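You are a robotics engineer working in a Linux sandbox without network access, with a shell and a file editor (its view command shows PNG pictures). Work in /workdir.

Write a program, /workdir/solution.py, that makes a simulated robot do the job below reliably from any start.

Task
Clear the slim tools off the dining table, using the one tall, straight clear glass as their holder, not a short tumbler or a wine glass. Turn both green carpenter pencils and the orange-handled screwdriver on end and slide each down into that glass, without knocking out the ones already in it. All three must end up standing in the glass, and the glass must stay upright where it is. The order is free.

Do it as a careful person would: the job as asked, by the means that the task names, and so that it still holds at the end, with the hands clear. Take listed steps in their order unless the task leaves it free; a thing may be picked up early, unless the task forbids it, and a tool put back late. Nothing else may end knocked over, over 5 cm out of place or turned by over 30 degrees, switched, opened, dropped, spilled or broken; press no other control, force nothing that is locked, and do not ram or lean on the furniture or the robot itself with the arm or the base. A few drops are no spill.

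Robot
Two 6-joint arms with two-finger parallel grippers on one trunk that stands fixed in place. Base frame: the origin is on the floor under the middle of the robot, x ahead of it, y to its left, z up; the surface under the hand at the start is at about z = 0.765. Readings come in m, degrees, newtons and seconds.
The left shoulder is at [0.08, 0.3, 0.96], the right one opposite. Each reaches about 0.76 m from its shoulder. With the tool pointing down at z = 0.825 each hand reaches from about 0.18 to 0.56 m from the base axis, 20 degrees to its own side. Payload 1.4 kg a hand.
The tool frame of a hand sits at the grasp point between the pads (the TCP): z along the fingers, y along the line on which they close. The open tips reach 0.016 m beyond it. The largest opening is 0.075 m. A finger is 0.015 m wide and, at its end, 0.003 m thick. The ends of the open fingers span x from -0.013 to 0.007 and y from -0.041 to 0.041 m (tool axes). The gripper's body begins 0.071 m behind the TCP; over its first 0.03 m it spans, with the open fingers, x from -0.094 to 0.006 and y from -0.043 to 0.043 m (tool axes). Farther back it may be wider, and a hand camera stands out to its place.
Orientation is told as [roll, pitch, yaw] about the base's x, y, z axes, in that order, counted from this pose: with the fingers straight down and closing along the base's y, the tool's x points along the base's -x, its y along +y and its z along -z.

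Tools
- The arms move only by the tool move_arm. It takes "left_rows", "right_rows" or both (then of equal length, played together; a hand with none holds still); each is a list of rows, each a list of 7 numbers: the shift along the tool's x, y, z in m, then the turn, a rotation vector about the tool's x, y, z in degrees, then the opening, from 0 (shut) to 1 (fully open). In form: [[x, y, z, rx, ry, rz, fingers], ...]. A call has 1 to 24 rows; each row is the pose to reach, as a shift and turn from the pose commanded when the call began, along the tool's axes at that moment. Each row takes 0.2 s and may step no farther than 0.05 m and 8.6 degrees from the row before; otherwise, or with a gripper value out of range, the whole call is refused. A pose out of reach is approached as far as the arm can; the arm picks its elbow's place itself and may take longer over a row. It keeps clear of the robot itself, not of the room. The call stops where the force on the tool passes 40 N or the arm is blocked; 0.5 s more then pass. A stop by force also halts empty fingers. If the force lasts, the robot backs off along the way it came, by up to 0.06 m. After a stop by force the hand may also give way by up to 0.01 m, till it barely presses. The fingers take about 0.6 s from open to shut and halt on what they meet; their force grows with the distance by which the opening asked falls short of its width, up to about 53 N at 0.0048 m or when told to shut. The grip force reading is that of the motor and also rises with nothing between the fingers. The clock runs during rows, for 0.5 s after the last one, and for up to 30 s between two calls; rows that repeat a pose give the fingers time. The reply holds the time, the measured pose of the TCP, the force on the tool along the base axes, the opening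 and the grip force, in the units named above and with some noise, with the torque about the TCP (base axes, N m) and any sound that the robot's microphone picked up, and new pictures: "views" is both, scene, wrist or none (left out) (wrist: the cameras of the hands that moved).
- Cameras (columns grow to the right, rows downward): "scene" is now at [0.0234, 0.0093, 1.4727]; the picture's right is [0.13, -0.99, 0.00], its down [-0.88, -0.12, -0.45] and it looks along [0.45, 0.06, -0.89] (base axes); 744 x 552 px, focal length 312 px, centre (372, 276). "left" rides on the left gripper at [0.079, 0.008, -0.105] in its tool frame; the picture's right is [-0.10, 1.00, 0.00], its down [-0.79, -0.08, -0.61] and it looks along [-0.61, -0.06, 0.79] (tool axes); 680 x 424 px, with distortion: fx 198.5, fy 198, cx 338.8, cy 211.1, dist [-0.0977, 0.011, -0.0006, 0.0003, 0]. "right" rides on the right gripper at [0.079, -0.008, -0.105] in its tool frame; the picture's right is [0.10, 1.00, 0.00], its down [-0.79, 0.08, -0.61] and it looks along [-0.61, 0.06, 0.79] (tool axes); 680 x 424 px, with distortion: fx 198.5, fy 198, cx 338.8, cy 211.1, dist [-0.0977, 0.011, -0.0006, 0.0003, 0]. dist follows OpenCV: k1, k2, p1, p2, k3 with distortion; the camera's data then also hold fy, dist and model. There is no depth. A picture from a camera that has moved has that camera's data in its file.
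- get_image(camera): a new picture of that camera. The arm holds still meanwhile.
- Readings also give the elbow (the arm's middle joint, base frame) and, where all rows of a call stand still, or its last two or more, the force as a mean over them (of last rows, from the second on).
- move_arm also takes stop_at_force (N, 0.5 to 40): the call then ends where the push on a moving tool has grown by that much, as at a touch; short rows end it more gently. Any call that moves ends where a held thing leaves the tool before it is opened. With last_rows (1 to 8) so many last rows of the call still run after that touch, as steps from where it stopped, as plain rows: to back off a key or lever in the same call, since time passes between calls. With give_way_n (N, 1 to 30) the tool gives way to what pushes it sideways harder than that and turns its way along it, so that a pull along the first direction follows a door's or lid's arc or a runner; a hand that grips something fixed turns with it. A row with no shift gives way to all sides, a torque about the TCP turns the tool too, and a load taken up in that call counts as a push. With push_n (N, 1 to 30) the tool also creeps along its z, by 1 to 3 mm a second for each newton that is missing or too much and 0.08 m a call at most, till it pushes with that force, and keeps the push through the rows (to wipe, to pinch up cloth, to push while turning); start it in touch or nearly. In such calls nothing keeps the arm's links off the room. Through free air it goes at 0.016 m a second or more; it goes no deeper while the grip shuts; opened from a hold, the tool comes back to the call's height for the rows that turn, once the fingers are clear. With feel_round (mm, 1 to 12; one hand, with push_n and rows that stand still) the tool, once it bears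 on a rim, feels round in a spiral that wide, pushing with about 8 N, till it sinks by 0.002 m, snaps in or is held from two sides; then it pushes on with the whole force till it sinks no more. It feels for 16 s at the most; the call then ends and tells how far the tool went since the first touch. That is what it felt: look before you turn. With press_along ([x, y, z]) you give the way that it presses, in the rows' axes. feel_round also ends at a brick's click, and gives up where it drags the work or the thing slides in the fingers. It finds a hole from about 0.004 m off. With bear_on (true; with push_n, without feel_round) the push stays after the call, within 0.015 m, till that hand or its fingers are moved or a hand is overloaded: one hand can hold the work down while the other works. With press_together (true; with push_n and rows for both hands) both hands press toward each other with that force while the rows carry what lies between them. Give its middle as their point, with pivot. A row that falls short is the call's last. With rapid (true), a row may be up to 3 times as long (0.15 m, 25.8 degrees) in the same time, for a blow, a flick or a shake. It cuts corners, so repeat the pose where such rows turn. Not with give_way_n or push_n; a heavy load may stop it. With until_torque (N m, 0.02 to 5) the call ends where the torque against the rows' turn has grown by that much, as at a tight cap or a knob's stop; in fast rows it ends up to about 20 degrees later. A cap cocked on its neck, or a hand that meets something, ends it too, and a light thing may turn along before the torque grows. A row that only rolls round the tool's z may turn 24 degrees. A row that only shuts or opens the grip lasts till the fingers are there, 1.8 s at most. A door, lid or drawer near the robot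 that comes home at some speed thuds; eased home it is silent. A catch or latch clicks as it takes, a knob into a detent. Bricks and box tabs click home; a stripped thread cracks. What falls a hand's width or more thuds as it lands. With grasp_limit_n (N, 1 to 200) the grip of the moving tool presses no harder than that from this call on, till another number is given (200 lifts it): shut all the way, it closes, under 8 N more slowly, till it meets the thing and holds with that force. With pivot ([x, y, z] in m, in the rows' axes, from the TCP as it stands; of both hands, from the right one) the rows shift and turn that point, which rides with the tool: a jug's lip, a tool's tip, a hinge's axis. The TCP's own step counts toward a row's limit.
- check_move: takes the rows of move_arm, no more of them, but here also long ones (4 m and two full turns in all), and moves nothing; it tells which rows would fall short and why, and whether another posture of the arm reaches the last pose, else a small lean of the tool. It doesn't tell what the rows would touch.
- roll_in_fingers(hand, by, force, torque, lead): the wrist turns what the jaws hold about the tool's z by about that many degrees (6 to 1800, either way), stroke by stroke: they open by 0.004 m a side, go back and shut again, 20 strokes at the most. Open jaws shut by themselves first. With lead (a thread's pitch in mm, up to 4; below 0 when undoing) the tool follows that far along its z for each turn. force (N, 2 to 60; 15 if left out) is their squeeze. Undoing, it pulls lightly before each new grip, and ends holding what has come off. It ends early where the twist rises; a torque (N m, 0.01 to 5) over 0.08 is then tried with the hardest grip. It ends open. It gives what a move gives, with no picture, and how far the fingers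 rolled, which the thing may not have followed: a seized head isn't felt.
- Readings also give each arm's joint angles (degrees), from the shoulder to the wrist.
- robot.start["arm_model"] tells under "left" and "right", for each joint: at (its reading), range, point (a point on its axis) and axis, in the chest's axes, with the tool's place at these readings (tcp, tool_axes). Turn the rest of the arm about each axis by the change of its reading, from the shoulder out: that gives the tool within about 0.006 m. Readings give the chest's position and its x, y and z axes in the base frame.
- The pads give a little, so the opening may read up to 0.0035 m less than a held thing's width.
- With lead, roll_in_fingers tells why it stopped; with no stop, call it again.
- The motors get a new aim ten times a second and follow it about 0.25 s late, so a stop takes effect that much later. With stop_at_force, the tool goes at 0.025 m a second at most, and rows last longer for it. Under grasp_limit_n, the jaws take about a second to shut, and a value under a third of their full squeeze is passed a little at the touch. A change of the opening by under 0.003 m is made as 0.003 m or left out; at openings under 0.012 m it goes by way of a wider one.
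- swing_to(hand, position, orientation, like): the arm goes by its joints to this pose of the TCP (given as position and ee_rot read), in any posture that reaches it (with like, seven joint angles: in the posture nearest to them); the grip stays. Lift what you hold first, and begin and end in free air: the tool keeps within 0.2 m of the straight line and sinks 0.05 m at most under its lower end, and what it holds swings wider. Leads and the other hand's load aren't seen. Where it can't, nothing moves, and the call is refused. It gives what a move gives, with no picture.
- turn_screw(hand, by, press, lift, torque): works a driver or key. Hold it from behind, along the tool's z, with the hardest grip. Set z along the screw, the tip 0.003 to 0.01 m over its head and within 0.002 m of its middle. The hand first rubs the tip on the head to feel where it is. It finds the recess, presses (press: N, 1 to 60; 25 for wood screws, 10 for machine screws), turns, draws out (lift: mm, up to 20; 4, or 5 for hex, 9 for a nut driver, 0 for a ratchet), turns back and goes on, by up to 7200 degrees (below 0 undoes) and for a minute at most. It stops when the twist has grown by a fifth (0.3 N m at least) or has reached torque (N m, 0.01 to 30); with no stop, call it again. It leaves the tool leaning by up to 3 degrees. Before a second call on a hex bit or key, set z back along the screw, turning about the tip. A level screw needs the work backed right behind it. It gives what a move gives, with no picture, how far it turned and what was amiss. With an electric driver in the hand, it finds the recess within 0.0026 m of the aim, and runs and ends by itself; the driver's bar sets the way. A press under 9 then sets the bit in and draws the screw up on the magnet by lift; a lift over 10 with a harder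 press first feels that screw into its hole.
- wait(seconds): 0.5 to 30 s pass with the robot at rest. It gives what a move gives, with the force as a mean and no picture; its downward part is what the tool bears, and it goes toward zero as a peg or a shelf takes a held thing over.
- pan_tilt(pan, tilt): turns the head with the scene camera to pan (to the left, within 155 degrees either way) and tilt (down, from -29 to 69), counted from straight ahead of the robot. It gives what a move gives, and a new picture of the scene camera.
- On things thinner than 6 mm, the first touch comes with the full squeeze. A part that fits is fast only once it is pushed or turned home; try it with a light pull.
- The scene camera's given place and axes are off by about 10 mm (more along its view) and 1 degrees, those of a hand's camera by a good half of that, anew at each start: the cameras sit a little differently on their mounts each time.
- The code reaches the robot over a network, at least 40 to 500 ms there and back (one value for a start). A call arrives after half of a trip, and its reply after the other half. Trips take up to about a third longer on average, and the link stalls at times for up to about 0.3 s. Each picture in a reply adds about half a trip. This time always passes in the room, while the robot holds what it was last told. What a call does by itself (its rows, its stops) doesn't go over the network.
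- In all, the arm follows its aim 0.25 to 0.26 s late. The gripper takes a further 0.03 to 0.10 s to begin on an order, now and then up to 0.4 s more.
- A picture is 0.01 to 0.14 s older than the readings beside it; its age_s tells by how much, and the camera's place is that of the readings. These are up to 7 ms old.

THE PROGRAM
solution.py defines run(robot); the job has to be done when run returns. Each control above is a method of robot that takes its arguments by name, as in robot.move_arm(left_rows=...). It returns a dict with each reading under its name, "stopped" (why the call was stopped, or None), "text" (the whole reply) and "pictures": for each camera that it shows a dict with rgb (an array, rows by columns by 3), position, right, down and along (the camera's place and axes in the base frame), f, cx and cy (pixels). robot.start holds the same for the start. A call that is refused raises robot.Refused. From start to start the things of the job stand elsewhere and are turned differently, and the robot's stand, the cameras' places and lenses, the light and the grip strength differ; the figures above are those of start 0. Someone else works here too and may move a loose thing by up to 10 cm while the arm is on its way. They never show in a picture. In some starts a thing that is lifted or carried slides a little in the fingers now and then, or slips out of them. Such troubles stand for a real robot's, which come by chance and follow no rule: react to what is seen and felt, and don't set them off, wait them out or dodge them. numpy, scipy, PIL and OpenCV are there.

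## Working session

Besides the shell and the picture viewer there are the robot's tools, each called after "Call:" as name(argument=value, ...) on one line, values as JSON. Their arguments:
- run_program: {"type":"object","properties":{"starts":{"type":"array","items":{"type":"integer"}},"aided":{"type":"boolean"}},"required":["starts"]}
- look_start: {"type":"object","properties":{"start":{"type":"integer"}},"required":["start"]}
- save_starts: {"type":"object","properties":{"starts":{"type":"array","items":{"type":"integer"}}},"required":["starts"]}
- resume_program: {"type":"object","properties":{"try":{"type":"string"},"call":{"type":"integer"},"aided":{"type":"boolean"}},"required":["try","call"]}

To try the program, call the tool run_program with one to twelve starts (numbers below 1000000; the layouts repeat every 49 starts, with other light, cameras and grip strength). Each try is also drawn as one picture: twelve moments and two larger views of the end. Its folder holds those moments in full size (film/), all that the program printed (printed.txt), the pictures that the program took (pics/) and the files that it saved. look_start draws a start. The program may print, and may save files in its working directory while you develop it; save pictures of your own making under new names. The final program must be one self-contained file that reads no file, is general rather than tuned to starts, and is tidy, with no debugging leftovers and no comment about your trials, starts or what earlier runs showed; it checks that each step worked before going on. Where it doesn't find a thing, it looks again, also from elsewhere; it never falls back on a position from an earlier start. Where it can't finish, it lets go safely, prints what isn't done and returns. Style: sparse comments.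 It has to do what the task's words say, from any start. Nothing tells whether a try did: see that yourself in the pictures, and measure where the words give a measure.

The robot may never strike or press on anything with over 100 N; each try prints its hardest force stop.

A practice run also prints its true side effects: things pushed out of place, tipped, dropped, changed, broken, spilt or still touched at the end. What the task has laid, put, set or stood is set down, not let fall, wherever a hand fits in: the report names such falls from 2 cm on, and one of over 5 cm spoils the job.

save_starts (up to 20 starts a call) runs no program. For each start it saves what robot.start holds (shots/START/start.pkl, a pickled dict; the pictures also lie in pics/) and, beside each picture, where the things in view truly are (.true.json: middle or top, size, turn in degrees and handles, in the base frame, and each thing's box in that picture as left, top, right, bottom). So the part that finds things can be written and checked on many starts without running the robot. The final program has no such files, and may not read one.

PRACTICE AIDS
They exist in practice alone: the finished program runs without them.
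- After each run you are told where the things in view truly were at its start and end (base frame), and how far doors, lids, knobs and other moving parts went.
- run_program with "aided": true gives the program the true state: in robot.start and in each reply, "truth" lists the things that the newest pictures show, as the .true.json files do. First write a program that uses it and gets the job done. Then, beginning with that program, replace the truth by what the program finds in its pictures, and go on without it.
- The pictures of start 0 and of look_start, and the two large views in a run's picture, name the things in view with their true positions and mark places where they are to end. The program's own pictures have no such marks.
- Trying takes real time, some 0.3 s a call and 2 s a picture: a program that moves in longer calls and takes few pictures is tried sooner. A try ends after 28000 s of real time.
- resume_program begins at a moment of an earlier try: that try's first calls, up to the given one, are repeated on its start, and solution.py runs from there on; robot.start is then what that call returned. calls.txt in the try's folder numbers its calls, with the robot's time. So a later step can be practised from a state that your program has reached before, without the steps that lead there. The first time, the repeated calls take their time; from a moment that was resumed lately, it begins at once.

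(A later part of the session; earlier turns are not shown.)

```bash
cd /workdir; cat src/p0_head.py src/p6_plan.py
```

```text
"""Stands both carpenter pencils and the screwdriver in the tall glass."""
from collections import Counter, namedtuple
from itertools import product

import cv2
import numpy as np
from scipy import ndimage
from scipy.spatial.transform import Rotation

UP = np.array([0.0, 0.0, 1.0])
TABLE = 0.765
RIM, GLASS_FLOOR = TABLE + 0.15, TABLE + 0.012
BORE_RADIUS, RIM_RADIUS, GLASS_RADIUS = 0.029, 0.031, 0.032

# Lengths run from the butt. The marks are the ends of the green paint, or the orange caps.
Shape = namedtuple("Shape", "count length marks height width")
SHAPES = {
    "pencil": Shape(2, 0.142, (0.0, 0.121), 0.0035, 0.013),
    "screwdriver": Shape(1, 0.204, (0.008, 0.092), 0.0155, 0.033),
}


class Trouble(Exception):
    """A step did not work out."""


def unit(v):
    v = np.asarray(v, float)
    return v / np.maximum(np.linalg.norm(v, axis=-1, keepdims=True), 1e-12)


def dot(a, b):
    return np.sum(a * b, -1)


def apply(matrix, v):
    return np.einsum("...ij,...j->...i", matrix, v)


def vector(*parts):
    return np.stack(np.broadcast_arrays(*parts), -1).astype(float)


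def level(heading):
    return vector(np.cos(heading), np.sin(heading), 0.0)


def turn(axis, angle):
    i, j = (axis + 1) % 3, (axis + 2) % 3
    matrix = np.zeros(np.shape(angle) + (3, 3))
    matrix[..., axis, axis] = 1
    matrix[..., i, i] = matrix[..., j, j] = np.cos(angle)
    matrix[..., j, i], matrix[..., i, j] = np.sin(angle), -np.sin(angle)
    return matrix


def to_segment(points, a, b):
    share = np.clip(dot(points - a, b - a) / dot(b - a, b - a), 0, 1)
    return np.linalg.norm(points - a - share[..., None] * (b - a), axis=-1)


# Choice of grips

# at: the fingertips' place along the tool; side: +1 with the camera toward the tool's tip; angles in degrees:
# tilt of the fingers toward the camera's side, lean about the tool's axis, skew about the vertical.
Grip = namedtuple("Grip", "at side tilt lean skew cost")
Plan = namedtuple("Plan", "cost hand grip target")
NO_PLAN = Plan(np.inf, None, None, None)
HOVER, OVER_RIM, STAND_OFF = 0.06, 0.03, 0.06
PAD = np.array([0.0, 0.0, 0.008])
HEADINGS = np.radians(np.arange(-180, 180, 7.5))
HEAD = np.array([0.02, 0.0, 1.47])

STANDING_GRIPS = {
    "pencil": [Grip(0.018, 1, 28, 0, 0, 0), Grip(0.017, 1, 20, 0, 0, 0.4), Grip(0.014, 1, 10, 0, 0, 1),
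               Grip(0.012, 1, 0, 0, 0, 1.6), Grip(0.113, -1, 28, 0, 0, 2), Grip(0.113, -1, 20, 0, 0, 2.6)],
    "screwdriver": [Grip(0.05, 1, tilt, lean, 0, (25 - tilt) / 30 + abs(lean) / 15)
                    for tilt, lean in product((25, 15, 5, -5), (0, 12, -12))],
}
MOVING_GRIPS = {
    kind: [Grip(at, side, tilt, lean, skew, abs(at - places[0]) / 0.04 + abs(tilt) / 60 + leans[lean] + abs(skew) / 15)
           for at, side, tilt, lean, skew in product(places, (1, -1), (20, 0, -20, -35, -45), leans, (0, 30, -30))]
    for kind, places, leans in (("pencil", (0.065, 0.012, 0.116), {0: 0, 8: 1.5, -8: 1.5}),
                                ("screwdriver", (0.055, 0.135, 0.18), {0: 0, 12: 0.4, -12: 0.4, 22: 1.5, -22: 1.5}))
}


def jaw_gap(kind, grip):
    return SHAPES[kind].width + (0.022 if kind == "pencil" else 0.028 - abs(grip.lean) * 0.0004) + abs(grip.skew) * 0.0004


def grip_pose(kind, grip, butt, way, height=0.0):
    """Pose of the open hand with its lowest fingertip this high over the table."""
    tilt, lean, skew = np.radians([grip.tilt, grip.lean, grip.skew])
    local = turn(2, skew) @ turn(0, lean) @ hand_axes(grip.side * level(0.0), UP, tilt)
    rise = np.abs(local[2]) @ (0.006, jaw_gap(kind, grip) / 2, 0.016)
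    offset = local[:, 2] * (0.016, min(rise - SHAPES[kind].height, 0.016), 0)
    frame = turn(2, np.arctan2(way[..., 1], way[..., 0]))
    return (butt + grip.at * way) * (1, 1, 0) - frame @ offset + (TABLE + rise + height) * UP, frame @ local


class Hold:
    """Where a tool lies in the hand: butt and way in tool axes, from (slide, lift, shift, pivot, yaw)."""

    def __init__(self, kind, state):
        self.kind, self.state, self.shape = kind, state, SHAPES[kind]
        slide, lift, shift, pivot, yaw = np.moveaxis(state, -1, 0)
        self.way = vector(np.cos(pivot) * np.cos(yaw), np.sin(yaw), np.sin(pivot) * np.cos(yaw))
        self.butt = PAD + vector(-lift * np.sin(pivot), shift, lift * np.cos(pivot)) - slide[..., None] * self.way

    @classmethod
    def of(cls, kind, butt, way, place, axes):
        butt, way = (butt - place) @ axes - PAD, way @ axes
        pivot = np.arctan2(way[2], way[0])
        return cls(kind, np.array([-butt @ way, butt @ (-np.sin(pivot), 0, np.cos(pivot)), 0, pivot, 0]))

    @classmethod
    def after(cls, kind, grip):
        butt, way = (TABLE + SHAPES[kind].height) * UP, level(0.0)
        return cls.of(kind, butt, way, *grip_pose(kind, grip._replace(skew=0), butt, way))

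    def point(self, along):
        return self.butt + along * self.way

    def load(self):
        return [(*self.point(along), self.shape.width / 2) for along in np.linspace(0, self.shape.length, 7)]

    def foot(self):
        """The end farther from the fingers, and the way to it."""
        if self.state[0] < self.shape.length / 2:
            return self.point(self.shape.length), self.way
        return self.butt, -self.way

    def grip(self, taken):
        """What has become of the grip that was taken."""
        tilt = (np.degrees(self.state[3]) + 90) % 180 - 90
        return taken._replace(at=self.state[0], tilt=np.clip(tilt, -45, 45), skew=0)

    def upright(self, place, heading, down=-UP):
        """Pose of the hand that has the tool on end, its foot at place."""
        def frame(first, second):
            second = unit(second - dot(second, first)[..., None] * first)
            return np.stack(np.broadcast_arrays(first, second, np.cross(first, second)), -1)

        foot, way = self.foot()
        axes = frame(down, level(heading + np.pi / 2)) @ frame(way, np.array([0.0, 1, 0])).T
        return place - apply(axes, foot), axes


def finger_edges(widths):
    """Points on the edges of both fingers, in tool axes."""
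    outline = np.array([(0.006, -0.07), (0.006, 0.016), (-0.006, 0.016), (-0.042, -0.02), (-0.062, -0.04)])
    x, z = np.vstack([np.linspace(a, b, 20) for a, b in zip(outline, outline[1:])]).T
    thickness = 0.003 + 0.3 * (0.016 - z)
    return np.vstack([vector(x, side * (width / 2 + share * thickness), z)
                      for width in widths for side in (1, -1) for share in (0, 0.5, 1)])


def lowest_foot(hold, spot, heading, down=-UP):
    """How low the tool's foot can go at this spot from the glass's axis before the fingers near the rim."""
    place, axes = hold.upright(spot * (1, 1, 0), heading, down)
    edges = finger_edges([hold.shape.width, hold.shape.width + 0.009])
    points = place[..., None, :] + edges @ np.swapaxes(axes, -1, -2)
    from_wall = np.abs(np.linalg.norm(points[..., :2], axis=-1) - RIM_RADIUS)
    return np.where(from_wall < 0.004, RIM + 0.003 - points[..., 2], 0).max(-1)


def reach_cost(slack):
    return crowding(slack, 0.25, 0.03)


class Planner:
    def __init__(self, belief, room):
        self.belief, self.room = belief, room
        self.failed = Counter()

    def gripping(self, hand, kind, grip, butt, way, skip):
        """Cost of gripping tools that lie so, and the joint angles over them."""
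        low, slack = self.belief.solve(hand, *grip_pose(kind, grip, butt, way))
        high, more = self.belief.solve(hand, *grip_pose(kind, grip, butt, way, HOVER))
        cost = 1.5 * reach_cost(np.minimum(slack, more + 0.03))
        able = np.isfinite(cost)
        if able.any():
            things, table = self.room.gaps(hand, np.array([low[able], high[able]]), jaw_gap(kind, grip), skip=skip)
            gap = np.minimum(things.min((0, 2)), table[..., :LINK_COUNT].min((0, 2)) + 0.015)
            cost[able] += 4 * crowding(gap, 0.03, 0.004)
        return cost, high

    def standing(self, hand, hold, headings=HEADINGS):
        """Cost of standing a held tool in the glass from each heading, and the joint angles over the rim."""
        glass, back = self.room.glass, STAND_OFF * level(headings)
        foot = max(lowest_foot(hold, 0.006 * level(0.0), 0.0), GLASS_FLOOR)
        feet = [glass - back + (RIM + OVER_RIM) * UP] + [glass + 0 * back + z * UP for z in (RIM + OVER_RIM, foot)]
        q, slack = self.belief.solve(hand, *hold.upright(np.array(feet), headings))
        things, table = self.room.gaps(hand, q, hold.shape.width, skip=["glass"])
        cost = 1.5 * reach_cost(slack.min(0)) + 6 * crowding(slack.min(0), 0.12, 0.03)
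        cost += 4 * crowding(np.minimum(things, table).min((0, 2)), 0.05, 0.01)
        centres, radii = balls(hand, q[1], hold.shape.width)
        for z in (RIM, RIM + 0.08):
            in_sight = (to_segment(centres, HEAD, glass + z * UP) - radii).min(-1)
            cost += 0.7 * np.clip(1 - in_sight / 0.04, 0, 1.5)
        return cost + 60 * max(foot - GLASS_FLOOR - 0.01, 0), q[0]

    def entry(self, hand, hold, heading, contents, tried):
        """Foot and top of the line on which a held tool slides in, clear of the wall and of the contents."""
        spots = np.vstack([0 * UP] + [radius * level(heading + HEADINGS[::4]) for radius in (0.005, 0.01, 0.017)])
        feet, tops = np.moveaxis(list(product(spots + GLASS_FLOOR * UP, spots + RIM * UP)), 1, 0)
        share, down = np.linspace(0, 1, 12), unit(feet - tops)
        lines = feet[:, None] + share[:, None] * (tops - feet)[:, None]
        radii = np.where(share > 0.7, hold.shape.width / 2, 0.005)
        wall = (BORE_RADIUS - np.linalg.norm(lines[..., :2], axis=-1) - radii + 0.006 * (1 - share)).min(1)
        cost = 2 * np.square(np.clip(1 - wall / 0.013, 0, None)) + 2 * np.arccos(-down[:, 2])
        if hold.kind == "pencil":
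            # Let go with a lean, it falls against the wall and leaves the middle free.
            lean = np.hypot(down @ level(heading) / 0.1, down @ level(heading + np.pi / 2) / 0.15)
            cost += 1.5 * np.clip(1 - lean, 0, None)
            cost += sum(0.25 * (1 + unit(down * (1, 1, 0)) @ unit(top * (1, 1, 0))) for _, top in contents)
        for pencil in contents:
            gap = (to_segment(lines, *pencil) - 0.005 - radii).min(1)
            cost += 2 * np.square(np.clip(1 - gap / 0.008, 0, None))
        for top in tried:
            cost += 1.5 * (np.linalg.norm(tops - top, axis=1) < 0.007)
        cost += 100 * np.maximum(lowest_foot(hold, feet, heading, down) - GLASS_FLOOR, 0)
        for places in (feet, tops + OVER_RIM * UP):
            slack = self.belief.solve(hand, *hold.upright(self.room.glass + places, heading, down))[1]
            cost += 2 * np.square(np.clip(1 - slack / 0.1, 0, None))
        trace("   entry", (feet[cost.argmin(), :2] * 1000).round(0), (tops[cost.argmin(), :2] * 1000).round(0), cost.min())
        return feet[cost.argmin()], tops[cost.argmin()]

    def direct(self, kind, butts, ways, skip):
        """For tools that lie so: hand, grip and the cost of taking each straight to the glass."""
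        for hand in SIDE:
            for grip in STANDING_GRIPS[kind]:
                standing, over_rim = self.standing(hand, Hold.after(kind, grip))
                if np.isfinite(standing).any():
                    cost, high = self.gripping(hand, kind, grip, butts, ways, skip)
                    travel = 0.3 * np.abs(high[:, None] - over_rim).max(-1)
                    yield hand, grip, grip.cost + cost + (standing + travel).min(1)

    def plan(self, tool, butt, way, prefer=NO_PLAN):
        """The best way to go on with a tool: to the glass, or first to a better place on the table."""
        kind, skip = tool.kind, [tool.name]

        def rank(plan):
            return plan.cost + 0.5 * (plan.hand != prefer.hand) + 0.5 * (plan.grip != prefer.grip) + self.failed[plan[1:3]]

        plans = [Plan(cost[0], hand, grip, None) for hand, grip, cost in self.direct(kind, butt[None], way[None], skip)]
        if min(map(rank, plans + [NO_PLAN])) > 5.5:
            places = self.better_places(kind, butt + 0.06 * way, skip)
            takes = [(hand, grip, *self.gripping(hand, kind, grip, butt[None], way[None], skip))
                     for hand in SIDE for grip in MOVING_GRIPS[kind]]
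            for hand, grip, first, high in sorted(takes, key=lambda take: take[1].cost + take[2][0])[:16]:
                cost, target = self.laying(hand, kind, grip._replace(skew=0), high, places, skip)
                plans.append(Plan(2 + grip.cost + first[0] + cost, hand, grip, target))
        return min([NO_PLAN] + plans, key=rank)

    def better_places(self, kind, near, skip=()):
        """Butts and ways at which a tool would lie on bare table, and the cost of going on from there."""
        shape = SHAPES[kind]
        x, y, heading = np.meshgrid(np.arange(0.2, 0.65, 0.04), np.arange(-0.52, 0.53, 0.04), HEADINGS[::3])
        ways = level(heading.ravel())
        butts = vector(x.ravel(), y.ravel(), TABLE + shape.height) - ways * shape.length / 2
        points = butts[:, None] + np.linspace(0, shape.length, 6)[:, None] * ways[:, None]
        space = np.minimum(self.room.lookup(self.room.free, points), self.room.from_things(points, skip)).min(1)
        roomy = space >= min(0.055, np.sort(space)[-100])
        butts, ways = butts[roomy], ways[roomy]
        later = np.min([cost for _, _, cost in self.direct(kind, butts, ways, skip)] + [np.full(len(ways), 20)], 0)
        later = later + 3 * np.linalg.norm(butts + 0.06 * ways - near, axis=1)
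        good = np.argsort(later)[:400]
        return butts[good], ways[good], later[good]

    def laying(self, hand, kind, grip, start, places, skip=()):
        """Cost of laying a tool down at the best of these places, and its butt and way there."""
        butts, ways, later = places
        cost, there = self.gripping(hand, kind, grip, butts, ways, skip)
        cost += later + 0.3 * np.abs(there - start).max(-1)
        return cost.min(), (butts[cost.argmin()], ways[cost.argmin()])

    def viewpoint(self, hand, start, target, distance):
        """Joint angles at which the hand's camera looks down on target, and their cost."""
        heading, tilt, lean = np.random.default_rng(0).uniform((-np.pi, -0.7, -0.6), (np.pi, 0.8, 0.6), (5000, 3)).T
        axes = hand_axes(level(heading), UP, tilt) @ turn(0, lean)
        gaze = axes @ GAZE
        q, slack = self.belief.solve(hand, target - distance * gaze - axes @ CAMERA, axes)
        q, gaze, slack = q[slack > 0.05], gaze[slack > 0.05], slack[slack > 0.05]
        if not len(q):
            return None, np.inf
        things, table = self.room.gaps(hand, q, WIDEST)
        cost = (4 * np.arccos(-gaze[:, 2]) + 0.5 * reach_cost(slack) + 0.15 * np.abs(q - start).max(-1)
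                + 2 * crowding(np.minimum(things, table).min(-1), 0.06, 0.025))
        return q[cost.argmin()], cost.min()
```

```bash
cd /workdir; cat src/p2_vis.py; ls runs | tail -14; cat dev/lg.sh dev/replay.py
```

```text
# Pictures

# marks: the butt's end first; clear: which marks are in plain view; sure: evidence for that order.
Sighting = namedtuple("Sighting", "kind marks clear sure")


class View:
    """A picture with its camera. eye and axes begin as told and are corrected later."""

    def __init__(self, reply, camera, arms):
        picture = reply["pictures"][camera]
        self.camera = camera
        self.q = {hand: arm.q for hand, arm in arms.items()}
        self.width = {hand: arm.width for hand, arm in arms.items()}
        u, _, vt = np.linalg.svd(vector(picture["right"], picture["down"], picture["along"]))
        self.told = self.eye, self.axes = np.array(picture["position"], float), u @ vt
        self.focal = np.array([picture["f"], picture.get("fy", picture["f"])], float)
        self.centre = np.array([picture["cx"], picture["cy"]], float)
        self.lens = np.array(picture.get("dist", np.zeros(5)), float)
        rgb = np.asarray(picture["rgb"])[..., :3].astype(np.float32)
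        self.size = np.array(rgb.shape[1::-1])
        top, low = rgb.max(2), rgb.min(2)
        plain = (top - low < 0.35 * top) & (top > np.percentile(top, 80)) & (top < 250)
        rgb /= np.median(rgb[plain], axis=0) if plain.sum() > 500 else 160
        self.grey = rgb.mean(2)
        red, green, blue = cv2.split(cv2.GaussianBlur(rgb, (0, 0), 0.6))
        top, low = np.maximum.reduce([red, green, blue]), np.minimum.reduce([red, green, blue])
        self.green = (green - np.maximum(red, blue)) / (green + 0.2)
        self.orange = (red - np.maximum(green, blue)) / (red + 0.2)
        self.green_or_wood = (green - blue) / (top + 0.1)
        self.bare = ((low > 0.25) & (top - low < 0.25 * top)).astype(np.float32)
        self.white = ((low > 0.43) & (top - low < 0.14 * top)).astype(np.float32)

    def distort(self, n):
        k1, k2, p1, p2, k3 = self.lens
        x, y = n[..., 0], n[..., 1]
        r2 = x * x + y * y
        gain = 1 + r2 * (k1 + r2 * (k2 + r2 * k3))
        return vector(x * gain + 2 * p1 * x * y + p2 * (r2 + 2 * x * x),
                      y * gain + p1 * (r2 + 2 * y * y) + 2 * p2 * x * y)

    def project(self, points):
        local = (points - self.eye) @ self.axes
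        n = np.clip(local[..., :2] / np.maximum(local[..., 2:], 1e-6), -4, 4)
        return self.distort(n) * self.focal + self.centre

    def rays(self, pixels):
        """Directions in the camera's own axes."""
        n = bent = (pixels - self.centre) / self.focal
        for _ in range(14 if self.lens.any() else 0):
            n = n + bent - self.distort(n)
        return unit(vector(n[..., 0], n[..., 1], 1.0))

    def shows(self, points, margin=3):
        pixels = self.project(points)
        return np.all((pixels > margin) & (pixels < self.size - 1 - margin), -1)

    def sample(self, image, points):
        pixels = self.project(points)
        return ndimage.map_coordinates(image, [pixels[..., 1], pixels[..., 0]], order=1, mode="nearest")


class Plane:
    """A plane in space on which a picture is measured; unwanted tells which of its points to leave out."""

    def __init__(self, view, origin, normal, unwanted=None):
        self.view, self.origin, self.normal, self.unwanted = view, origin, normal, unwanted

    def points(self, pixels):
        rays = self.view.rays(pixels) @ self.view.axes.T
        reach = (self.origin - self.view.eye) @ self.normal / (rays @ self.normal + 1e-9)
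        return self.view.eye + rays * np.where(reach > 0, reach, 1e3)[..., None]

    def across(self, way):
        return np.cross(self.normal, way)

    def patches(self, image, faint, strong):
        """Points of each patch of one colour, out to half its strength."""
        count, labels, stats, _ = cv2.connectedComponentsWithStats((image > faint).astype(np.uint8))
        for label in np.nonzero(stats[1:count, 4] >= 8)[0] + 1:
            x, y, w, h = stats[label, :4]
            rows, columns = np.nonzero(labels[y:y + h, x:x + w] == label)
            values = image[rows + y, columns + x]
            peak = np.percentile(values, 85)
            points = self.points(vector(columns + x, rows + y)[values > 0.52 * peak])
            if self.unwanted:
                points = points[~self.unwanted(points)]
            if len(points) and peak > strong and np.linalg.norm(points - self.view.eye, axis=1).max() < 1.4:
                yield points

    def strips(self, points):
        """Splits a patch into straight strips; gives the middle, way and points of each."""
        for _ in range(3):
            if len(points) < 12:
                return
            way = main_axis(points)
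            own = np.ones(len(points), bool)
            if np.ptp(points @ self.across(way)) > 0.026:
                angles = np.radians(np.arange(0, 180, 2))[:, None]
                offsets = (np.cos(angles) * way + np.sin(angles) * self.across(way)) @ points.T
                offsets -= offsets.min(1, keepdims=True)
                counts = [np.convolve(np.bincount((row / 0.002).astype(int)), np.ones(8)) for row in offsets]
                best = np.argmax([c.max() for c in counts])
                own = np.abs(offsets[best] - (counts[best].argmax() - 3) * 0.002) < 0.0095
            if own.sum() >= 12:
                yield points[own].mean(0), main_axis(points[own]), points[own]
            points = points[~own]


def main_axis(points):
    return np.linalg.svd(points - points.mean(0), full_matrices=False)[2][0]


def spread(values):
    return np.diff(np.percentile(values, [3, 97]))[0]


def find_pencils(plane):
    view, found = plane.view, []
    for patch in sorted(plane.patches(view.green, 0.07, 0.11), key=len, reverse=True):
        for middle, way, points in plane.strips(patch):
            along, side = (points - middle) @ way, plane.across(way)
            known = any(to_segment(middle, *marks) < 0.006 for marks in found)
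            if known or not (0.03 < np.ptp(along) < 0.19 and spread(points @ side) < 0.024):
                continue
            steps = np.arange(along.min() - 0.05, along.max() + 0.05, 0.0005)
            lanes = np.linspace(-0.003, 0.003, 5)[:, None] * side
            profile = view.sample(view.green, middle + steps[:, None, None] * way + lanes).mean(1)
            painted = steps[profile > 0.45 * np.percentile(profile[100:-100], 70)]
            painted = max(np.split(painted, np.nonzero(np.diff(painted) > 0.007)[0] + 1), key=len)
            if len(painted) < 40:
                continue
            marks = middle + painted[[0, -1], None] * way
            beyond = marks[:, None] + np.array([-1, 1])[:, None, None] * np.linspace(0.004, 0.012, 5)[:, None] * way
            beside = np.concatenate([beyond + 0.012 * side, beyond - 0.012 * side], 1)
            wood = view.sample(view.orange, beyond).mean(1) - view.sample(view.orange, beside).mean(1)
            lead = np.diff(np.where(view.sample(view.bare, beside).mean(1) > 0.6, wood - 0.03, 0))[0]
            full = np.ptp(painted) > 0.96 * np.ptp(SHAPES["pencil"].marks)
            clear = view.shows(beyond[:, 0]) & (full | (view.sample(view.grey, beyond[:, :3]).mean(1) > 0.25))
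            order = slice(None, None, 1 if lead > 0 else -1)
            found.append(marks)
            yield Sighting("pencil", marks[order], clear[order], min(abs(lead) / 0.05, 2) * clear.all())


def shaft_ridge(plane, lines):
    """How much darker than both its sides each point of these lines is."""
    view = plane.view
    side = 0.007 * plane.across(unit(lines[..., -1:, :] - lines[..., :1, :]))
    left, core, right = (view.sample(view.grey, lines + k * side) for k in (-1, 0, 1))
    beside = np.minimum(left, right)
    return np.clip((beside - core) / (beside + 0.2), -0.1, 0.3) * view.shows(lines)


def find_shaft(plane, cap, way, fan=12):
    """Strength and points of the best thin line that leaves a cap within fan degrees of way."""
    angles = np.radians(np.arange(-fan, fan + 0.1, 0.5))[:, None, None, None]
    ways = np.cos(angles) * way + np.sin(angles) * plane.across(way)
    roots = cap + np.linspace(-0.004, 0.004, 9)[:, None, None] * plane.across(way)
    lines = (roots + ways * np.linspace(0.03, 0.1, 24)[:, None]).reshape(-1, 24, 3)
    ridge = shaft_ridge(plane, lines).mean(-1)
    return ridge.max(), lines[ridge.argmax()]


def find_caps(plane):
    return [p for p in plane.patches(plane.view.orange, 0.2, 0.24) if 0.012 < np.linalg.norm(np.ptp(p, axis=0)) < 0.085]


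def find_screwdrivers(plane):
    view, caps = plane.view, find_caps(plane)
    lone = [cap.mean(0) for cap in caps]
    for pair in ((p, q) for i, p in enumerate(caps) for q in caps[:i]):
        marks = np.array([cap.mean(0) for cap in pair])
        way = unit(marks[1] - marks[0])
        handle = marks[0] + (marks[1] - marks[0]) * np.linspace(0.3, 0.7, 7)[:, None]
        if not 0.055 < np.linalg.norm(marks[1] - marks[0]) < 0.12 or np.median(view.sample(view.grey, handle)) > 0.42:
            continue
        shafts = find_shaft(plane, marks[0], -way)[0], find_shaft(plane, marks[1], way)[0]
        girths = [spread(cap @ plane.across(way)) for cap in pair]
        lead = (shafts[1] - shafts[0]) / 0.08 + (girths[0] - girths[1]) / 0.008
        clear = np.array([view.shows(cap, 1).all() for cap in pair])
        order = slice(None, None, 1 if lead > 0 else -1)
        lone = [cap for cap in lone if to_segment(cap, *marks) > 0.001]
        yield Sighting("screwdriver", marks[order], clear[order], min(abs(lead), 2) * clear.all())
    for cap in lone:
        ways = level(np.radians(np.arange(0, 360, 5)))
        shades = view.sample(view.grey, cap - ways[:, None] * np.linspace(0.025, 0.06, 6)[:, None]).mean(1)
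        if shades.min() < 0.42:
            strength, shaft = find_shaft(plane, cap, unit(ways[shades < shades.min() + 0.05].mean(0)), 20)
            if strength > 0.06:
                marks = np.array([cap - np.ptp(SHAPES["screwdriver"].marks) * unit(shaft[-1] - cap), cap])
                yield Sighting("screwdriver", marks, np.array([False, True]), 0)


def find_blades(plane, way):
    """Sightings of a screwdriver's front cap and tip, for one that points about along way."""
    view = plane.view
    for cap in find_caps(plane):
        strength, line = find_shaft(plane, cap.mean(0), way, 45)
        if strength > 0.05:
            line = line[0] + unit(line[-1] - line[0]) * np.arange(0, 0.15, 0.001)[:, None]
            ridge = shaft_ridge(plane, line)
            end = np.cumsum(ridge[:-20] - 0.5 * strength).argmax()
            beyond = slice(end + 6, end + 20)
            tip = (view.shows(line[beyond]).all() and ridge[beyond].mean() < 0.2 * strength
                   and view.sample(view.grey, line[beyond]).min() > 0.4 and ridge[:end + 1].mean() > 0.08)
            trace("   blade", view.camera, strength, end, tip)
            if end > 25:
                yield Sighting("screwdriver", np.array([cap.mean(0), line[end]]), np.array([True, tip]), 0)


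FINDERS = {"pencil": find_pencils, "screwdriver": find_screwdrivers}


def find_lying(view, kind):
    """Sightings that have bare table on both sides."""
    shape = SHAPES[kind]
    plane = Plane(view, (TABLE + shape.height) * UP, UP)
    for sighting in FINDERS[kind](plane):
        a, b = sighting.marks
        line = a + (b - a) * np.linspace(0, 1, 12)[:, None]
        side = plane.across(unit(b - a)) * (shape.width / 2 + 0.015)
        if view.sample(view.bare, np.array([line + side, line - side])).mean() > 0.45:
            yield sighting


def is_whole(sighting):
    first, last = SHAPES[sighting.kind].marks
    ratio = np.linalg.norm(sighting.marks[1] - sighting.marks[0]) / (last - first)
    return sighting.clear.all() and 0.85 < ratio < 1.2


def find_rims(view, low, high, least=0.3):
    """Dark rings of the rim's size at the rim's height, as (score, middle), the best first."""
    step, gap, spokes = 0.00125, 0.0035, 20
    radii = RIM_RADIUS * (np.linspace(0.88, 1.12, 7) if view.camera in SIDE else np.ones(1))
    pad = int((radii[-1] + gap) / step) + 3
    xs, ys = (np.arange(low[i] - pad * step, high[i] + pad * step, step) for i in (0, 1))
    pixels = view.project(vector(xs[:, None], ys[None], RIM)).astype(np.float32)
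    flat = cv2.GaussianBlur(cv2.remap(np.log(view.grey + 0.1), pixels, None, cv2.INTER_CUBIC), (0, 0), 0.7)

    def shifted(image, by):
        matrix = np.float32([[1, 0, by[1] / step], [0, 1, by[0] / step]])
        return cv2.warpAffine(image, matrix, image.shape[::-1], flags=cv2.INTER_LINEAR | cv2.WARP_INVERSE_MAP)

    scores = np.zeros(radii.shape + flat.shape, np.float32)
    for way in level(np.arange(spokes) * np.pi / spokes):
        ridge = np.clip((np.minimum(shifted(flat, gap * way), shifted(flat, -gap * way)) - flat) / 0.07, -0.5, 1)
        scores += [(shifted(ridge, radius * way) + shifted(ridge, -radius * way)) / (2 * spokes) for radius in radii]
    score, xs, ys = scores.max(0)[pad:-pad, pad:-pad], xs[pad:-pad], ys[pad:-pad]
    peaks = (score >= cv2.dilate(score, np.ones((25, 25), np.uint8))) & (score > least)
    return sorted(((score[i, j], vector(xs[i], ys[j], RIM)) for i, j in np.argwhere(peaks)), key=lambda r: -r[0])


def find_standing(view, glass, most):
    """Foot and top, from the glass's axis, of each pencil that shows in the glass from above."""
    x, y = np.meshgrid(*[np.arange(-0.027, 0.0271, 0.003)] * 2)
    spots = vector(x, y, 0)[np.hypot(x, y) < 0.026]
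    feet, tops = np.moveaxis(list(product(spots + GLASS_FLOOR * UP, spots + RIM * UP)), 1, 0)
    lows = Plane(view, RIM * UP, UP).points(view.project(glass + 0.9 * feet + 0.1 * tops))
    lines = lows[:, None] + np.linspace(0, 1, 12)[:, None] * (glass + tops - lows)[:, None]
    paint = view.sample(cv2.GaussianBlur(np.clip(view.green_or_wood / 0.14 - 1, -0.5, 0.5), (0, 0), 1.5), lines)
    lengths, found = np.linalg.norm(lines[:, -1] - lows, axis=1), []
    # A pencil stands straight, or else it leans on the wall.
    unlikely = np.clip(0.022 - np.hypot(*tops.T[:2]), 0, np.hypot(*(tops - feet).T[:2]))
    for _ in range(most):
        score = paint.mean(1) * (lengths + 0.012) - 0.15 * unlikely
        best = score.argmax()
        trace("   standing", score[best] * 1000, (feet[best, :2] * 1000).round(0), (tops[best, :2] * 1000).round(0))
        if score[best] < 0.001:
            break
        found.append((feet[best], tops[best]))
        paint = np.where(to_segment(lines, lows[best], lines[best, -1] + 1e-6) < 0.0075, np.minimum(paint, -0.05), paint)
    return found


def shows_handle(view, glass):
    """Whether an orange cap shows over the glass."""
    x, y, z = np.meshgrid(*[np.arange(-0.03, 0.031, 0.005)] * 2, RIM + np.arange(0.045, 0.07, 0.005))
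    return np.mean(view.sample(view.orange, glass + vector(x, y, z)) > 0.2) > 0.03


def find_fingertip(view, expected):
    """Pixel of the end of a dark finger against the table, or None."""
    left, top = np.round(expected).astype(int) - 36
    patch = cv2.GaussianBlur(view.grey[top:top + 96, left:left + 72], (0, 0), 0.6)
    patch = cv2.resize(patch, None, fx=4, fy=4, interpolation=cv2.INTER_LINEAR)
    dark, light = np.percentile(patch[-80:], 15), np.median(patch[:200])
    for _ in range(2):
        shade = patch < (dark + light) / 2
        if not shade[-1].any():
            return None
        labels = cv2.connectedComponents(shade.astype(np.uint8))[1]
        finger = labels == np.bincount(labels[-1][shade[-1]]).argmax()
        rows, columns = np.nonzero(finger)
        row = rows.min()
        column = columns[rows <= row + 8].mean()
        if not 24 <= row <= 300:
            return None
        light = np.median(patch[row - 24:row - 8, max(int(column) - 16, 0):int(column) + 16])
    if light > 1.5 * dark + 0.05 and 8 < finger[row + 24].sum() < 56:
        return np.array([left + (column - 1.5) / 4, top + (row - 1.5) / 4])
    return None


013_start18
013_start19
013_start20
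013_start21
014_start13
014_start17
014_start22
014_start23
014_start24
014_start25
014_start26
014_start27
014_start28
014_start29
#!/bin/bash
# lg.sh run pattern from to
awk -v a=${3:-0} -v b=${4:-9999} '{n=substr($0,2,3)+0; if (n>=a && n<=b) print}' /workdir/runs/$1/log.txt | grep -E "$2" | sed -E 's/np\.(float64|True_|False_)\(?/\1/g; s/float64//g; s/  +/ /g; s/array//g' | cut -c1-${W:-170}
# replay a run's recorded replies through a solution; stop when trace call number `upto` has been served and the next is asked
import os,sys,glob,pickle,importlib.util,numpy as np,cv2
os.makedirs('/tmp/rp',exist_ok=True); os.chdir('/tmp/rp')
class Stop(BaseException): pass
def load(path):
    spec=importlib.util.spec_from_file_location('sol',path); m=importlib.util.module_from_spec(spec); spec.loader.exec_module(m); return m
def replies(run):
    d='/workdir/runs/'+run; R=[]
    with open(d+'/replies.pkl','rb') as f:
        while True:
            try: R.append(pickle.load(f))
            except EOFError: break
    files=sorted(p for p in glob.glob(d+'/pics/*.png') if not os.path.basename(p).startswith('000'))
    k=0
    for i,r in enumerate(R):
        for c,p in (r.get('pictures') or {}).items():
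            if i==0: p['file']=f'{d}/pics/000_{c}.png'
            else: p['file']=files[k]; k+=1; assert c in p['file'],(c,p['file'])
    return R
def fill(r):
    for p in (r.get('pictures') or {}).values():
        if 'rgb' not in p: p['rgb']=cv2.imread(p['file'])[...,::-1].copy()
    return r
class Robot:
    class Refused(Exception): pass
    def __init__(s,R,upto): s.R,s.n,s.upto=R,1,upto; s.start=fill(R[0])
    def _next(s,**k):
        if s.n>=s.upto or s.n>=len(s.R): raise Stop
        s.n+=1; return fill(s.R[s.n-1])
    move_arm=get_image=pan_tilt=wait=_next
def replay(run,upto,path=None,log=False):
    S=load(path or f'/workdir/runs/{run}/solution.py'); R=replies(run); rob=Robot(R,upto)
    S._T['log']=sys.stdout if log else open(os.devnull,'w'); S.trace_room=lambda j:None
    if os.path.exists('replies.pkl'): os.remove('replies.pkl')
    S.trace_note(rob.start); job=S.Job(rob)
    try: job.work()
    except Stop: pass
    return S,job,R
def view(S,job,R,call):
    r=fill(R[call-1]); cam=list(r['pictures'])[0]
    import types
    m=[x for x in R[:call] if 'left_joint angles' in x][-1]
    arms={h:types.SimpleNamespace(q=S.joints(h,m),width=m[h+'_width']) for h in S.SIDE}
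    return job.belief.correct(S.View(r,cam,arms))
def crop(run,calls,out='/workdir/dev/a.png',k=3,box=None,cols=3):
    R=replies(run); ims=[]
    for c in calls:
        for cam,p in R[c-1]['pictures'].items():
            im=cv2.imread(p['file']); x0,y0,x1,y1=box or (0,0,im.shape[1],im.shape[0])
            im=cv2.resize(im[y0:y1,x0:x1],None,fx=k,fy=k,interpolation=cv2.INTER_CUBIC); cv2.putText(im,f'{run[4:]} {c}',(2,14),0,0.5,(0,0,255),1); ims.append(im)
    return ims
def save(ims,cols=3,out='/workdir/dev/a.png'):
    h=max(i.shape[0] for i in ims); w=max(i.shape[1] for i in ims)
    ims=[np.pad(i,((0,h-i.shape[0]),(0,w-i.shape[1]),(0,0))) for i in ims]
    while len(ims)%cols: ims.append(ims[0]*0)
    cv2.imwrite(out,np.vstack([np.hstack(ims[i:i+cols]) for i in range(0,len(ims),cols)]))
```

```bash
cd /workdir; cat src/p3_est.py src/p5_arm.py; W=190 dev/lg.sh 014_start24 "SETB|PLAN|lying screw|PLACED" | head -90
```

```text
# Estimation

class Belief:
    """Kalman filter over the errors of the joints and cameras and the places of things."""

    def __init__(self, start):
        self.mean, self.cover, self.slots = np.zeros(0), np.zeros((0, 0)), {}
        self.reset("scene camera", np.zeros(6), [0.01, 0.01, 0.018] + [0.02] * 3)
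        for hand in SIDE:
            self.reset(hand + " camera", np.zeros(6), [0.006] * 3 + [0.01] * 3)
            self.reset(hand + " offset", np.zeros(6), np.radians([1.4, 2.2, 2.2, 2.8, 2, 2.8]))
            self.reset(hand + " sag", np.radians([0, 0.08, 0.04, 0.65, 0.9, 0.4]),
                       np.radians([0, 0.03, 0.05, 0.25, 0.45, 0.5]))
            q = joints(hand, start)
            self.update(lambda s: (self.tool_pose(hand, q, s)[0] - forward(hand, q)[0]) / 0.004)

    def __getitem__(self, name):
        return self.mean[self.slots[name]]

    def reset(self, name, value, sigma):
        if name not in self.slots:
            self.slots[name] = slice(len(self.mean), len(self.mean) + len(value))
            self.mean, self.cover = np.pad(self.mean, (0, len(value))), np.pad(self.cover, (0, len(value)))
        slot = self.slots[name]
        self.mean[slot] = value
        self.cover[slot, :] = self.cover[:, slot] = 0
        self.loosen(name, sigma)

    def loosen(self, name, sigma):
        slot = self.slots[name]
        self.cover[slot, slot] += np.eye(slot.stop - slot.start) * np.square(sigma)

    def update(self, misfit, gate=np.inf):
        """Takes in a measurement unless it surprises by more than gate; returns the surprise.

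        misfit maps a batch of states to errors in standard deviations.
        """
        mean, nudges = self.mean, np.vstack([np.zeros(len(self.mean)), 1e-6 * np.eye(len(self.mean))])
        for _ in range(3):
            errors = misfit({name: (mean + nudges)[:, slot] for name, slot in self.slots.items()})
            slope = (errors[1:] - errors[0]).T / 1e-6
            news = errors[0] + slope @ (self.mean - mean)
            weight = np.linalg.inv(slope @ self.cover @ slope.T + np.eye(len(news)))
            gain = self.cover @ slope.T @ weight
            mean = self.mean - gain @ news
        surprise = news @ weight @ news
        if surprise < gate:
            cover = self.cover - gain @ slope @ self.cover
            self.mean, self.cover = mean, (cover + cover.T) / 2
        return surprise

    def joint_error(self, hand, q, state=None):
        state = state or self
        return state[hand + " offset"] + state[hand + " sag"] * gravity(hand, q)

    def true_joints(self, hand, q, state=None):
        return q + self.joint_error(hand, q, state)

    def tool_pose(self, hand, q, state=None):
        return forward(hand, self.true_joints(hand, q, state))

    def solve(self, hand, place, axes):
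        """Joint readings at which the tool truly has this pose, and their slack."""
        q, slack = inverse(hand, place, axes)
        q = q - self.joint_error(hand, q - self.joint_error(hand, q))
        return q, np.minimum(slack, np.minimum(q - LOWEST, HIGHEST - q).min(-1))

    def camera_pose(self, view, state=None):
        error = (state or self)[view.camera + " camera"]
        eye, axes = view.told
        eye, axes = eye + apply(axes, error[..., :3]), axes @ Rotation.from_rotvec(error[..., 3:]).as_matrix()
        if view.camera in SIDE:
            told_place, told_axes = forward(view.camera, view.q[view.camera])
            place, tool_axes = self.tool_pose(view.camera, view.q[view.camera], state)
            swing = tool_axes @ told_axes.T
            eye, axes = place + apply(swing, eye - told_place), swing @ axes
        return eye, axes

    def correct(self, view):
        view.eye, view.axes = self.camera_pose(view)
        return view

    def point_misfit(self, view, pixel, model, noise):
        """Measurement: the point model(state) shows at this pixel."""
        ray = view.rays(pixel)
        first = unit(np.cross(ray, (0, 1, 0)))
        sideways = np.array([first, np.cross(ray, first)]).T * view.focal[0] / noise

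        def misfit(state):
            eye, axes = self.camera_pose(view, state)
            return apply(np.swapaxes(axes, -1, -2), unit(model(state) - eye)) @ sideways
        return misfit

    def rod_misfit(self, view, pixels, clear, model, noise):
        """Measurement: both pixels lie on the line through the points model(state), and the clear ones at them."""
        rays = view.rays(pixels)

        def misfit(state):
            eye, axes = self.camera_pose(view, state)
            ends = [point - eye for point in model(state)]
            normal = unit(np.cross(*ends))
            across, along = [], []
            for ray, end, is_clear in zip(rays, ends, clear):
                seen = axes @ ray
                sigmas = [np.hypot(0.6 / view.focal[0], n / np.linalg.norm(end[0])) for n in noise]
                across.append(dot(normal, seen) / sigmas[0])
                along.append(is_clear * dot(np.cross(normal, unit(end)), seen) / sigmas[1])
            return vector(*across, *along)
        return misfit


# Motion

class Arm:
    """Plays joint paths as rows and makes up for the friction and droop of the joints."""

    def __init__(self, robot, hand):
        self.robot, self.hand = robot, hand
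        self.read(robot.start)
        self.aim, self.way, self.droop = self.q.copy(), np.zeros(6), np.zeros(6)
        self.opening = WIDEST

    def read(self, reply):
        self.q, self.width = joints(self.hand, reply), reply[self.hand + "_width"]

    def play(self, aims):
        place, axes = forward(self.hand, self.aim)
        places, turns = forward(self.hand, aims)
        rows = np.c_[(places - place) @ axes, Rotation.from_matrix(axes.T @ turns).as_rotvec(degrees=True),
                     np.full(len(aims), self.opening / WIDEST)]
        reply = self.robot.move_arm(**{self.hand + "_rows": rows.tolist()})
        trace_reply(self, reply, aims[-1])
        self.read(reply)
        self.aim = aims[-1]
        astray = np.linalg.norm(forward(self.hand, self.q)[0] - places[-1]) > 0.04
        if reply["stopped"] or astray:
            self.aim, self.way, self.droop = self.q.copy(), np.zeros(6), np.zeros(6)
            raise Trouble(f"the {self.hand} arm was stopped: {reply['stopped'] or 'it fell short'}")

    def grip(self, opening):
        self.opening = float(np.clip(opening, 0, WIDEST))
        self.play(np.tile(self.aim, (3, 1)))

    def follow(self, path, pace=1.0, in_air=True):
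        """Goes through these joint readings."""
        path = np.vstack([self.q, path])
        path = np.vstack([np.linspace(a, b, 2 + int(np.abs(b - a).max() / 0.02))[1:] for a, b in zip(path, path[1:])])
        aims, way = [self.aim], self.way
        for q, step in zip(path, np.diff(np.vstack([self.q, path]), axis=0)):
            way = np.clip(way + step / 0.002, -1, 1)
            aims.append(np.clip(q + FRICTION * way + self.droop, LOWEST + 0.005, HIGHEST - 0.005))
        aims = np.array(aims)
        places, axes = forward(self.hand, aims)
        turns = Rotation.from_matrix(np.swapaxes(axes[:-1], 1, 2) @ axes[1:]).magnitude()
        efforts = np.maximum.reduce([np.linalg.norm(np.diff(places, axis=0), axis=1) / 0.03, turns / 0.09,
                                     np.abs(np.diff(aims, axis=0)).max(1) / 0.1]) / pace
        efforts = np.r_[0, np.cumsum(efforts + 1e-9)]
        calls = int(efforts[-1] / 22) + 1
        share = np.linspace(0, 1, int(efforts[-1] / calls) + 2)[1:]
        share = np.r_[share - np.sin(2 * np.pi * share) / (4 * np.pi), 1]
        for call in range(calls):
            self.play(vector(*(np.interp((call + share) * efforts[-1] / calls, efforts, a) for a in aims.T)))
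        self.way = way
        if in_air:
            self.droop = np.clip(self.aim - self.q - FRICTION * way, -0.05, 0.05)


[ 6 18.3] PLACED pencil 1 [ 0.2913 -0.1952 0.7685]
[ 6 18.3] PLACED pencil 2 [ 0.4611 -0.0548 0.7685]
[ 6 18.3] lying screwdriver [(([0.777, 0.24 ]), True_, 1.1)] []
[ 6 18.3] PLACED screwdriver 3 [0.7768 0.24 0.7805]
[ 6 18.3] lying screwdriver [(([0.788, 0.233]), True_, 2.0)] [(0.2, 0, 0)]
[ 6 18.3] lying screwdriver [(([0.784, 0.233]), True_, 0.7)] [(0.1, 0, 0)]
[ 6 18.3] lying screwdriver [] []
[ 6 18.3] lying screwdriver [(([0.342, 0.078]), False_, 0.0)] []
[ 9 30.4] lying screwdriver [] []
[ 9 30.4] PLAN pencil 1 Plan(cost=0.5365631437565682), hand='right', grip=Grip(at=0.018, side=1, tilt=28, lean=0, skew=0, cost=0), target=None)
[ 14 51.8] lying screwdriver [(([0.781, 0.225]), False_, 0.0)] [(4.6, 0, 0)]
[ 16 57.7] lying screwdriver [(([0.785, 0.228]), True_, 2.0)] [(0.3, 0, 0)]
[ 16 57.7] PLAN pencil 1 Plan(cost=0.5107374450331361), hand='right', grip=Grip(at=0.018, side=1, tilt=28, lean=0, skew=0, cost=0), target=None)
[ 18 66.1] PLACED pencil 2 [ 0.4607 -0.0562 0.7685]
[ 18 66.1] lying screwdriver [] []
[ 19 66.1] lying screwdriver [(([0.785, 0.228]), True_, 2.0)] [(0.3, 0, 0)]
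[ 19 66.1] PLAN pencil 1 Plan(cost=0.5116398108575746), hand='right', grip=Grip(at=0.018, side=1, tilt=28, lean=0, skew=0, cost=0), target=None)
[ 22 77.8] lying screwdriver [] []
[ 24 80.7] lying screwdriver [] []
[ 59 157.0] lying screwdriver [] []
[ 64 175.6] lying screwdriver [(([0.788, 0.229]), True_, 1.0)] [(0.0, 0, 0)]
[ 64 175.6] lying screwdriver [(([0.788, 0.23 ]), True_, 1.2)] [(0.1, 0, 0)]
[ 64 175.6] lying screwdriver [(([0.788, 0.23 ]), True_, 0.5)] [(0.1, 0, 0)]
[ 64 175.6] PLAN pencil 2 Plan(cost=0.5209815419667334), hand='right', grip=Grip(at=0.018, side=1, tilt=28, lean=0, skew=0, cost=0), target=None)
[ 67 189.1] lying screwdriver [(([0.788, 0.23 ]), True_, 0.7)] [(0.1, 0, 0)]
[ 68 189.1] lying screwdriver [] []
[ 68 189.1] PLAN pencil 2 Plan(cost=0.5208203148402868), hand='right', grip=Grip(at=0.018, side=1, tilt=28, lean=0, skew=0, cost=0), target=None)
[ 70 196.2] lying screwdriver [] []
[ 72 199.2] lying screwdriver [] []
[106 272.0] lying screwdriver [] []
[111 291.0] lying screwdriver [(([0.786, 0.229]), True_, 1.2)] [(0.2, 0, 0)]
[111 291.0] lying screwdriver [(([0.788, 0.229]), True_, 0.9)] [(0.1, 0, 0)]
[111 291.0] lying screwdriver [(([0.787, 0.23 ]), True_, 0.3)] [(0.1, 0, 0)]
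[111 291.0] PLAN screwdriver 3 Plan(cost=7.121191144277606), hand='left', grip=Grip(at=0.135, side=1, tilt=-45, lean=0, skew=0, cost=2.7500000000000004), target=(([ 0.519 , -0.2142, 0.7805])
[114 306.3] lying screwdriver [(([0.778, 0.231]), True_, 0.5)] [(6.4, 0, 0)]
[116 311.5] lying screwdriver [] []
[116 311.5] PLAN screwdriver 3 Plan(cost=7.121595034674392), hand='left', grip=Grip(at=0.135, side=1, tilt=-45, lean=0, skew=0, cost=2.7500000000000004), target=(([ 0.519 , -0.2142, 0.7805])
[119 328.0] lying screwdriver [(([0.615, 0.324]), False_, 0.0)] []
[119 328.0] SETBACK the screwdriver is no longer where it was
[124 344.4] lying screwdriver [(([0.785, 0.23 ]), True_, 0.8)] [(0.0, 0, 0)]
[124 344.4] PLACED pencil 4 [ 0.4484 -0.9588 0.7685]
[124 344.4] lying screwdriver [(([0.787, 0.231]), True_, 2.0)] [(0.3, 0, 0)]
[124 344.4] lying screwdriver [(([0.786, 0.23 ]), True_, 0.1)] [(0.1, 0, 0)]
[124 344.4] PLAN pencil 4 Plan(cost=inf, hand=None, grip=None, target=None)
[124 344.4] SETBACK no grip on the pencil is within reach
[127 357.1] lying screwdriver [(([0.786, 0.23 ]), True_, 1.0)] [(0.0, 0, 0)]
[127 357.1] lying screwdriver [(([0.787, 0.231]), True_, 1.6)] [(0.3, 0, 0)]
[127 357.1] lying screwdriver [(([0.786, 0.23 ]), True_, 0.4)] [(0.1, 0, 0)]
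[130 369.9] lying screwdriver [] []
[133 383.2] lying screwdriver [(([0.785, 0.235]), True_, 2.0)] [(3.6, 0, 0)]
[135 389.1] lying screwdriver [] []
[137 394.5] lying screwdriver [(([0.783, 0.228]), True_, 1.9)] [(1.1, 0, 0)]
[139 401.2] lying screwdriver [] []
[139 401.2] PLAN screwdriver 3 Plan(cost=7.282422975341144), hand='left', grip=Grip(at=0.135, side=1, tilt=-45, lean=-12, skew=0, cost=3.1500000000000004), target=(([ 0.519 , -0.2142, 0.7805
[143 425.5] lying screwdriver [(([0.786, 0.23 ]), True_, 1.0)] [(0.1, 0, 0)]
[144 425.5] lying screwdriver [(([0.788, 0.229]), True_, 1.0)] [(5.4, 0, 0)]
[144 425.5] PLAN screwdriver 3 Plan(cost=7.283566484512518), hand='left', grip=Grip(at=0.135, side=1, tilt=-45, lean=-12, skew=0, cost=3.1500000000000004), target=(([ 0.519 , -0.2142, 0.7805
[146 435.4] lying screwdriver [(([0.777, 0.237]), False_, 0.0)] [(12.9, 0, 0)]
[148 438.3] lying screwdriver [] []
[148 438.3] SETBACK the screwdriver is no longer where it was
[154 456.6] lying screwdriver [(([0.787, 0.231]), True_, 1.1)] [(0.1, 0, 0)]
[154 456.6] PLACED pencil 5 [ 0.4502 -0.9608 0.7685]
[154 456.6] lying screwdriver [(([0.788, 0.231]), True_, 2.0)] [(0.4, 0, 0)]
[154 456.6] lying screwdriver [(([0.787, 0.231]), True_, 0.3)] [(0.1, 0, 0)]
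[154 456.6] PLAN pencil 5 Plan(cost=inf, hand=None, grip=None, target=None)
[154 456.6] SETBACK no grip on the pencil is within reach
[157 470.0] lying screwdriver [(([0.787, 0.231]), True_, 0.7)] [(0.1, 0, 0)]
[157 470.0] lying screwdriver [(([0.787, 0.231]), True_, 2.0)] [(0.2, 0, 0)]
[157 470.0] lying screwdriver [(([0.787, 0.23 ]), True_, 0.5)] [(0.2, 0, 0)]
[157 470.0] PLAN pencil 5 Plan(cost=inf, hand=None, grip=None, target=None)
[157 470.0] SETBACK no grip on the pencil is within reach
[160 483.3] lying screwdriver [(([0.787, 0.231]), True_, 0.4)] [(0.1, 0, 0)]
[160 483.3] lying screwdriver [(([0.788, 0.231]), True_, 2.0)] [(0.4, 0, 0)]
[160 483.3] lying screwdriver [(([0.788, 0.231]), True_, 0.3)] [(0.1, 0, 0)]
[160 483.3] PLAN pencil 5 Plan(cost=inf, hand=None, grip=None, target=None)
[160 483.3] SETBACK no grip on the pencil is within reach
[163 496.4] lying screwdriver [(([0.788, 0.231]), True_, 0.7)] [(0.0, 0, 0)]
[163 496.4] lying screwdriver [(([0.787, 0.231]), True_, 1.5)] [(0.2, 0, 0)]
[163 496.4] lying screwdriver [(([0.788, 0.231]), True_, 0.4)] [(0.2, 0, 0)]
[163 496.4] PLAN pencil 5 Plan(cost=inf, hand=None, grip=None, target=None)
[163 496.4] SETBACK no grip on the pencil is within reach
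[166 509.5] lying screwdriver [(([0.788, 0.231]), True_, 0.6)] [(0.0, 0, 0)]
[166 509.5] lying screwdriver [(([0.788, 0.231]), True_, 2.0)] [(0.2, 0, 0)]
[166 509.5] lying screwdriver [(([0.788, 0.231]), True_, 0.5)] [(0.1, 0, 0)]
[169 522.2] lying screwdriver [] []
[172 535.3] lying screwdriver [(([0.789, 0.237]), True_, 2.0)] [(3.5, 0, 0)]
[174 540.9] lying screwdriver [] []
[176 546.3] lying screwdriver [(([0.786, 0.228]), True_, 2.0)] [(1.5, 0, 0)]
[178 553.0] lying screwdriver [] []
[178 553.0] PLAN screwdriver 3 Plan(cost=7.289038209404355), hand='left', grip=Grip(at=0.135, side=1, tilt=-45, lean=-12, skew=0, cost=3.1500000000000004), target=(([ 0.519 , -0.2142, 0.7805
```

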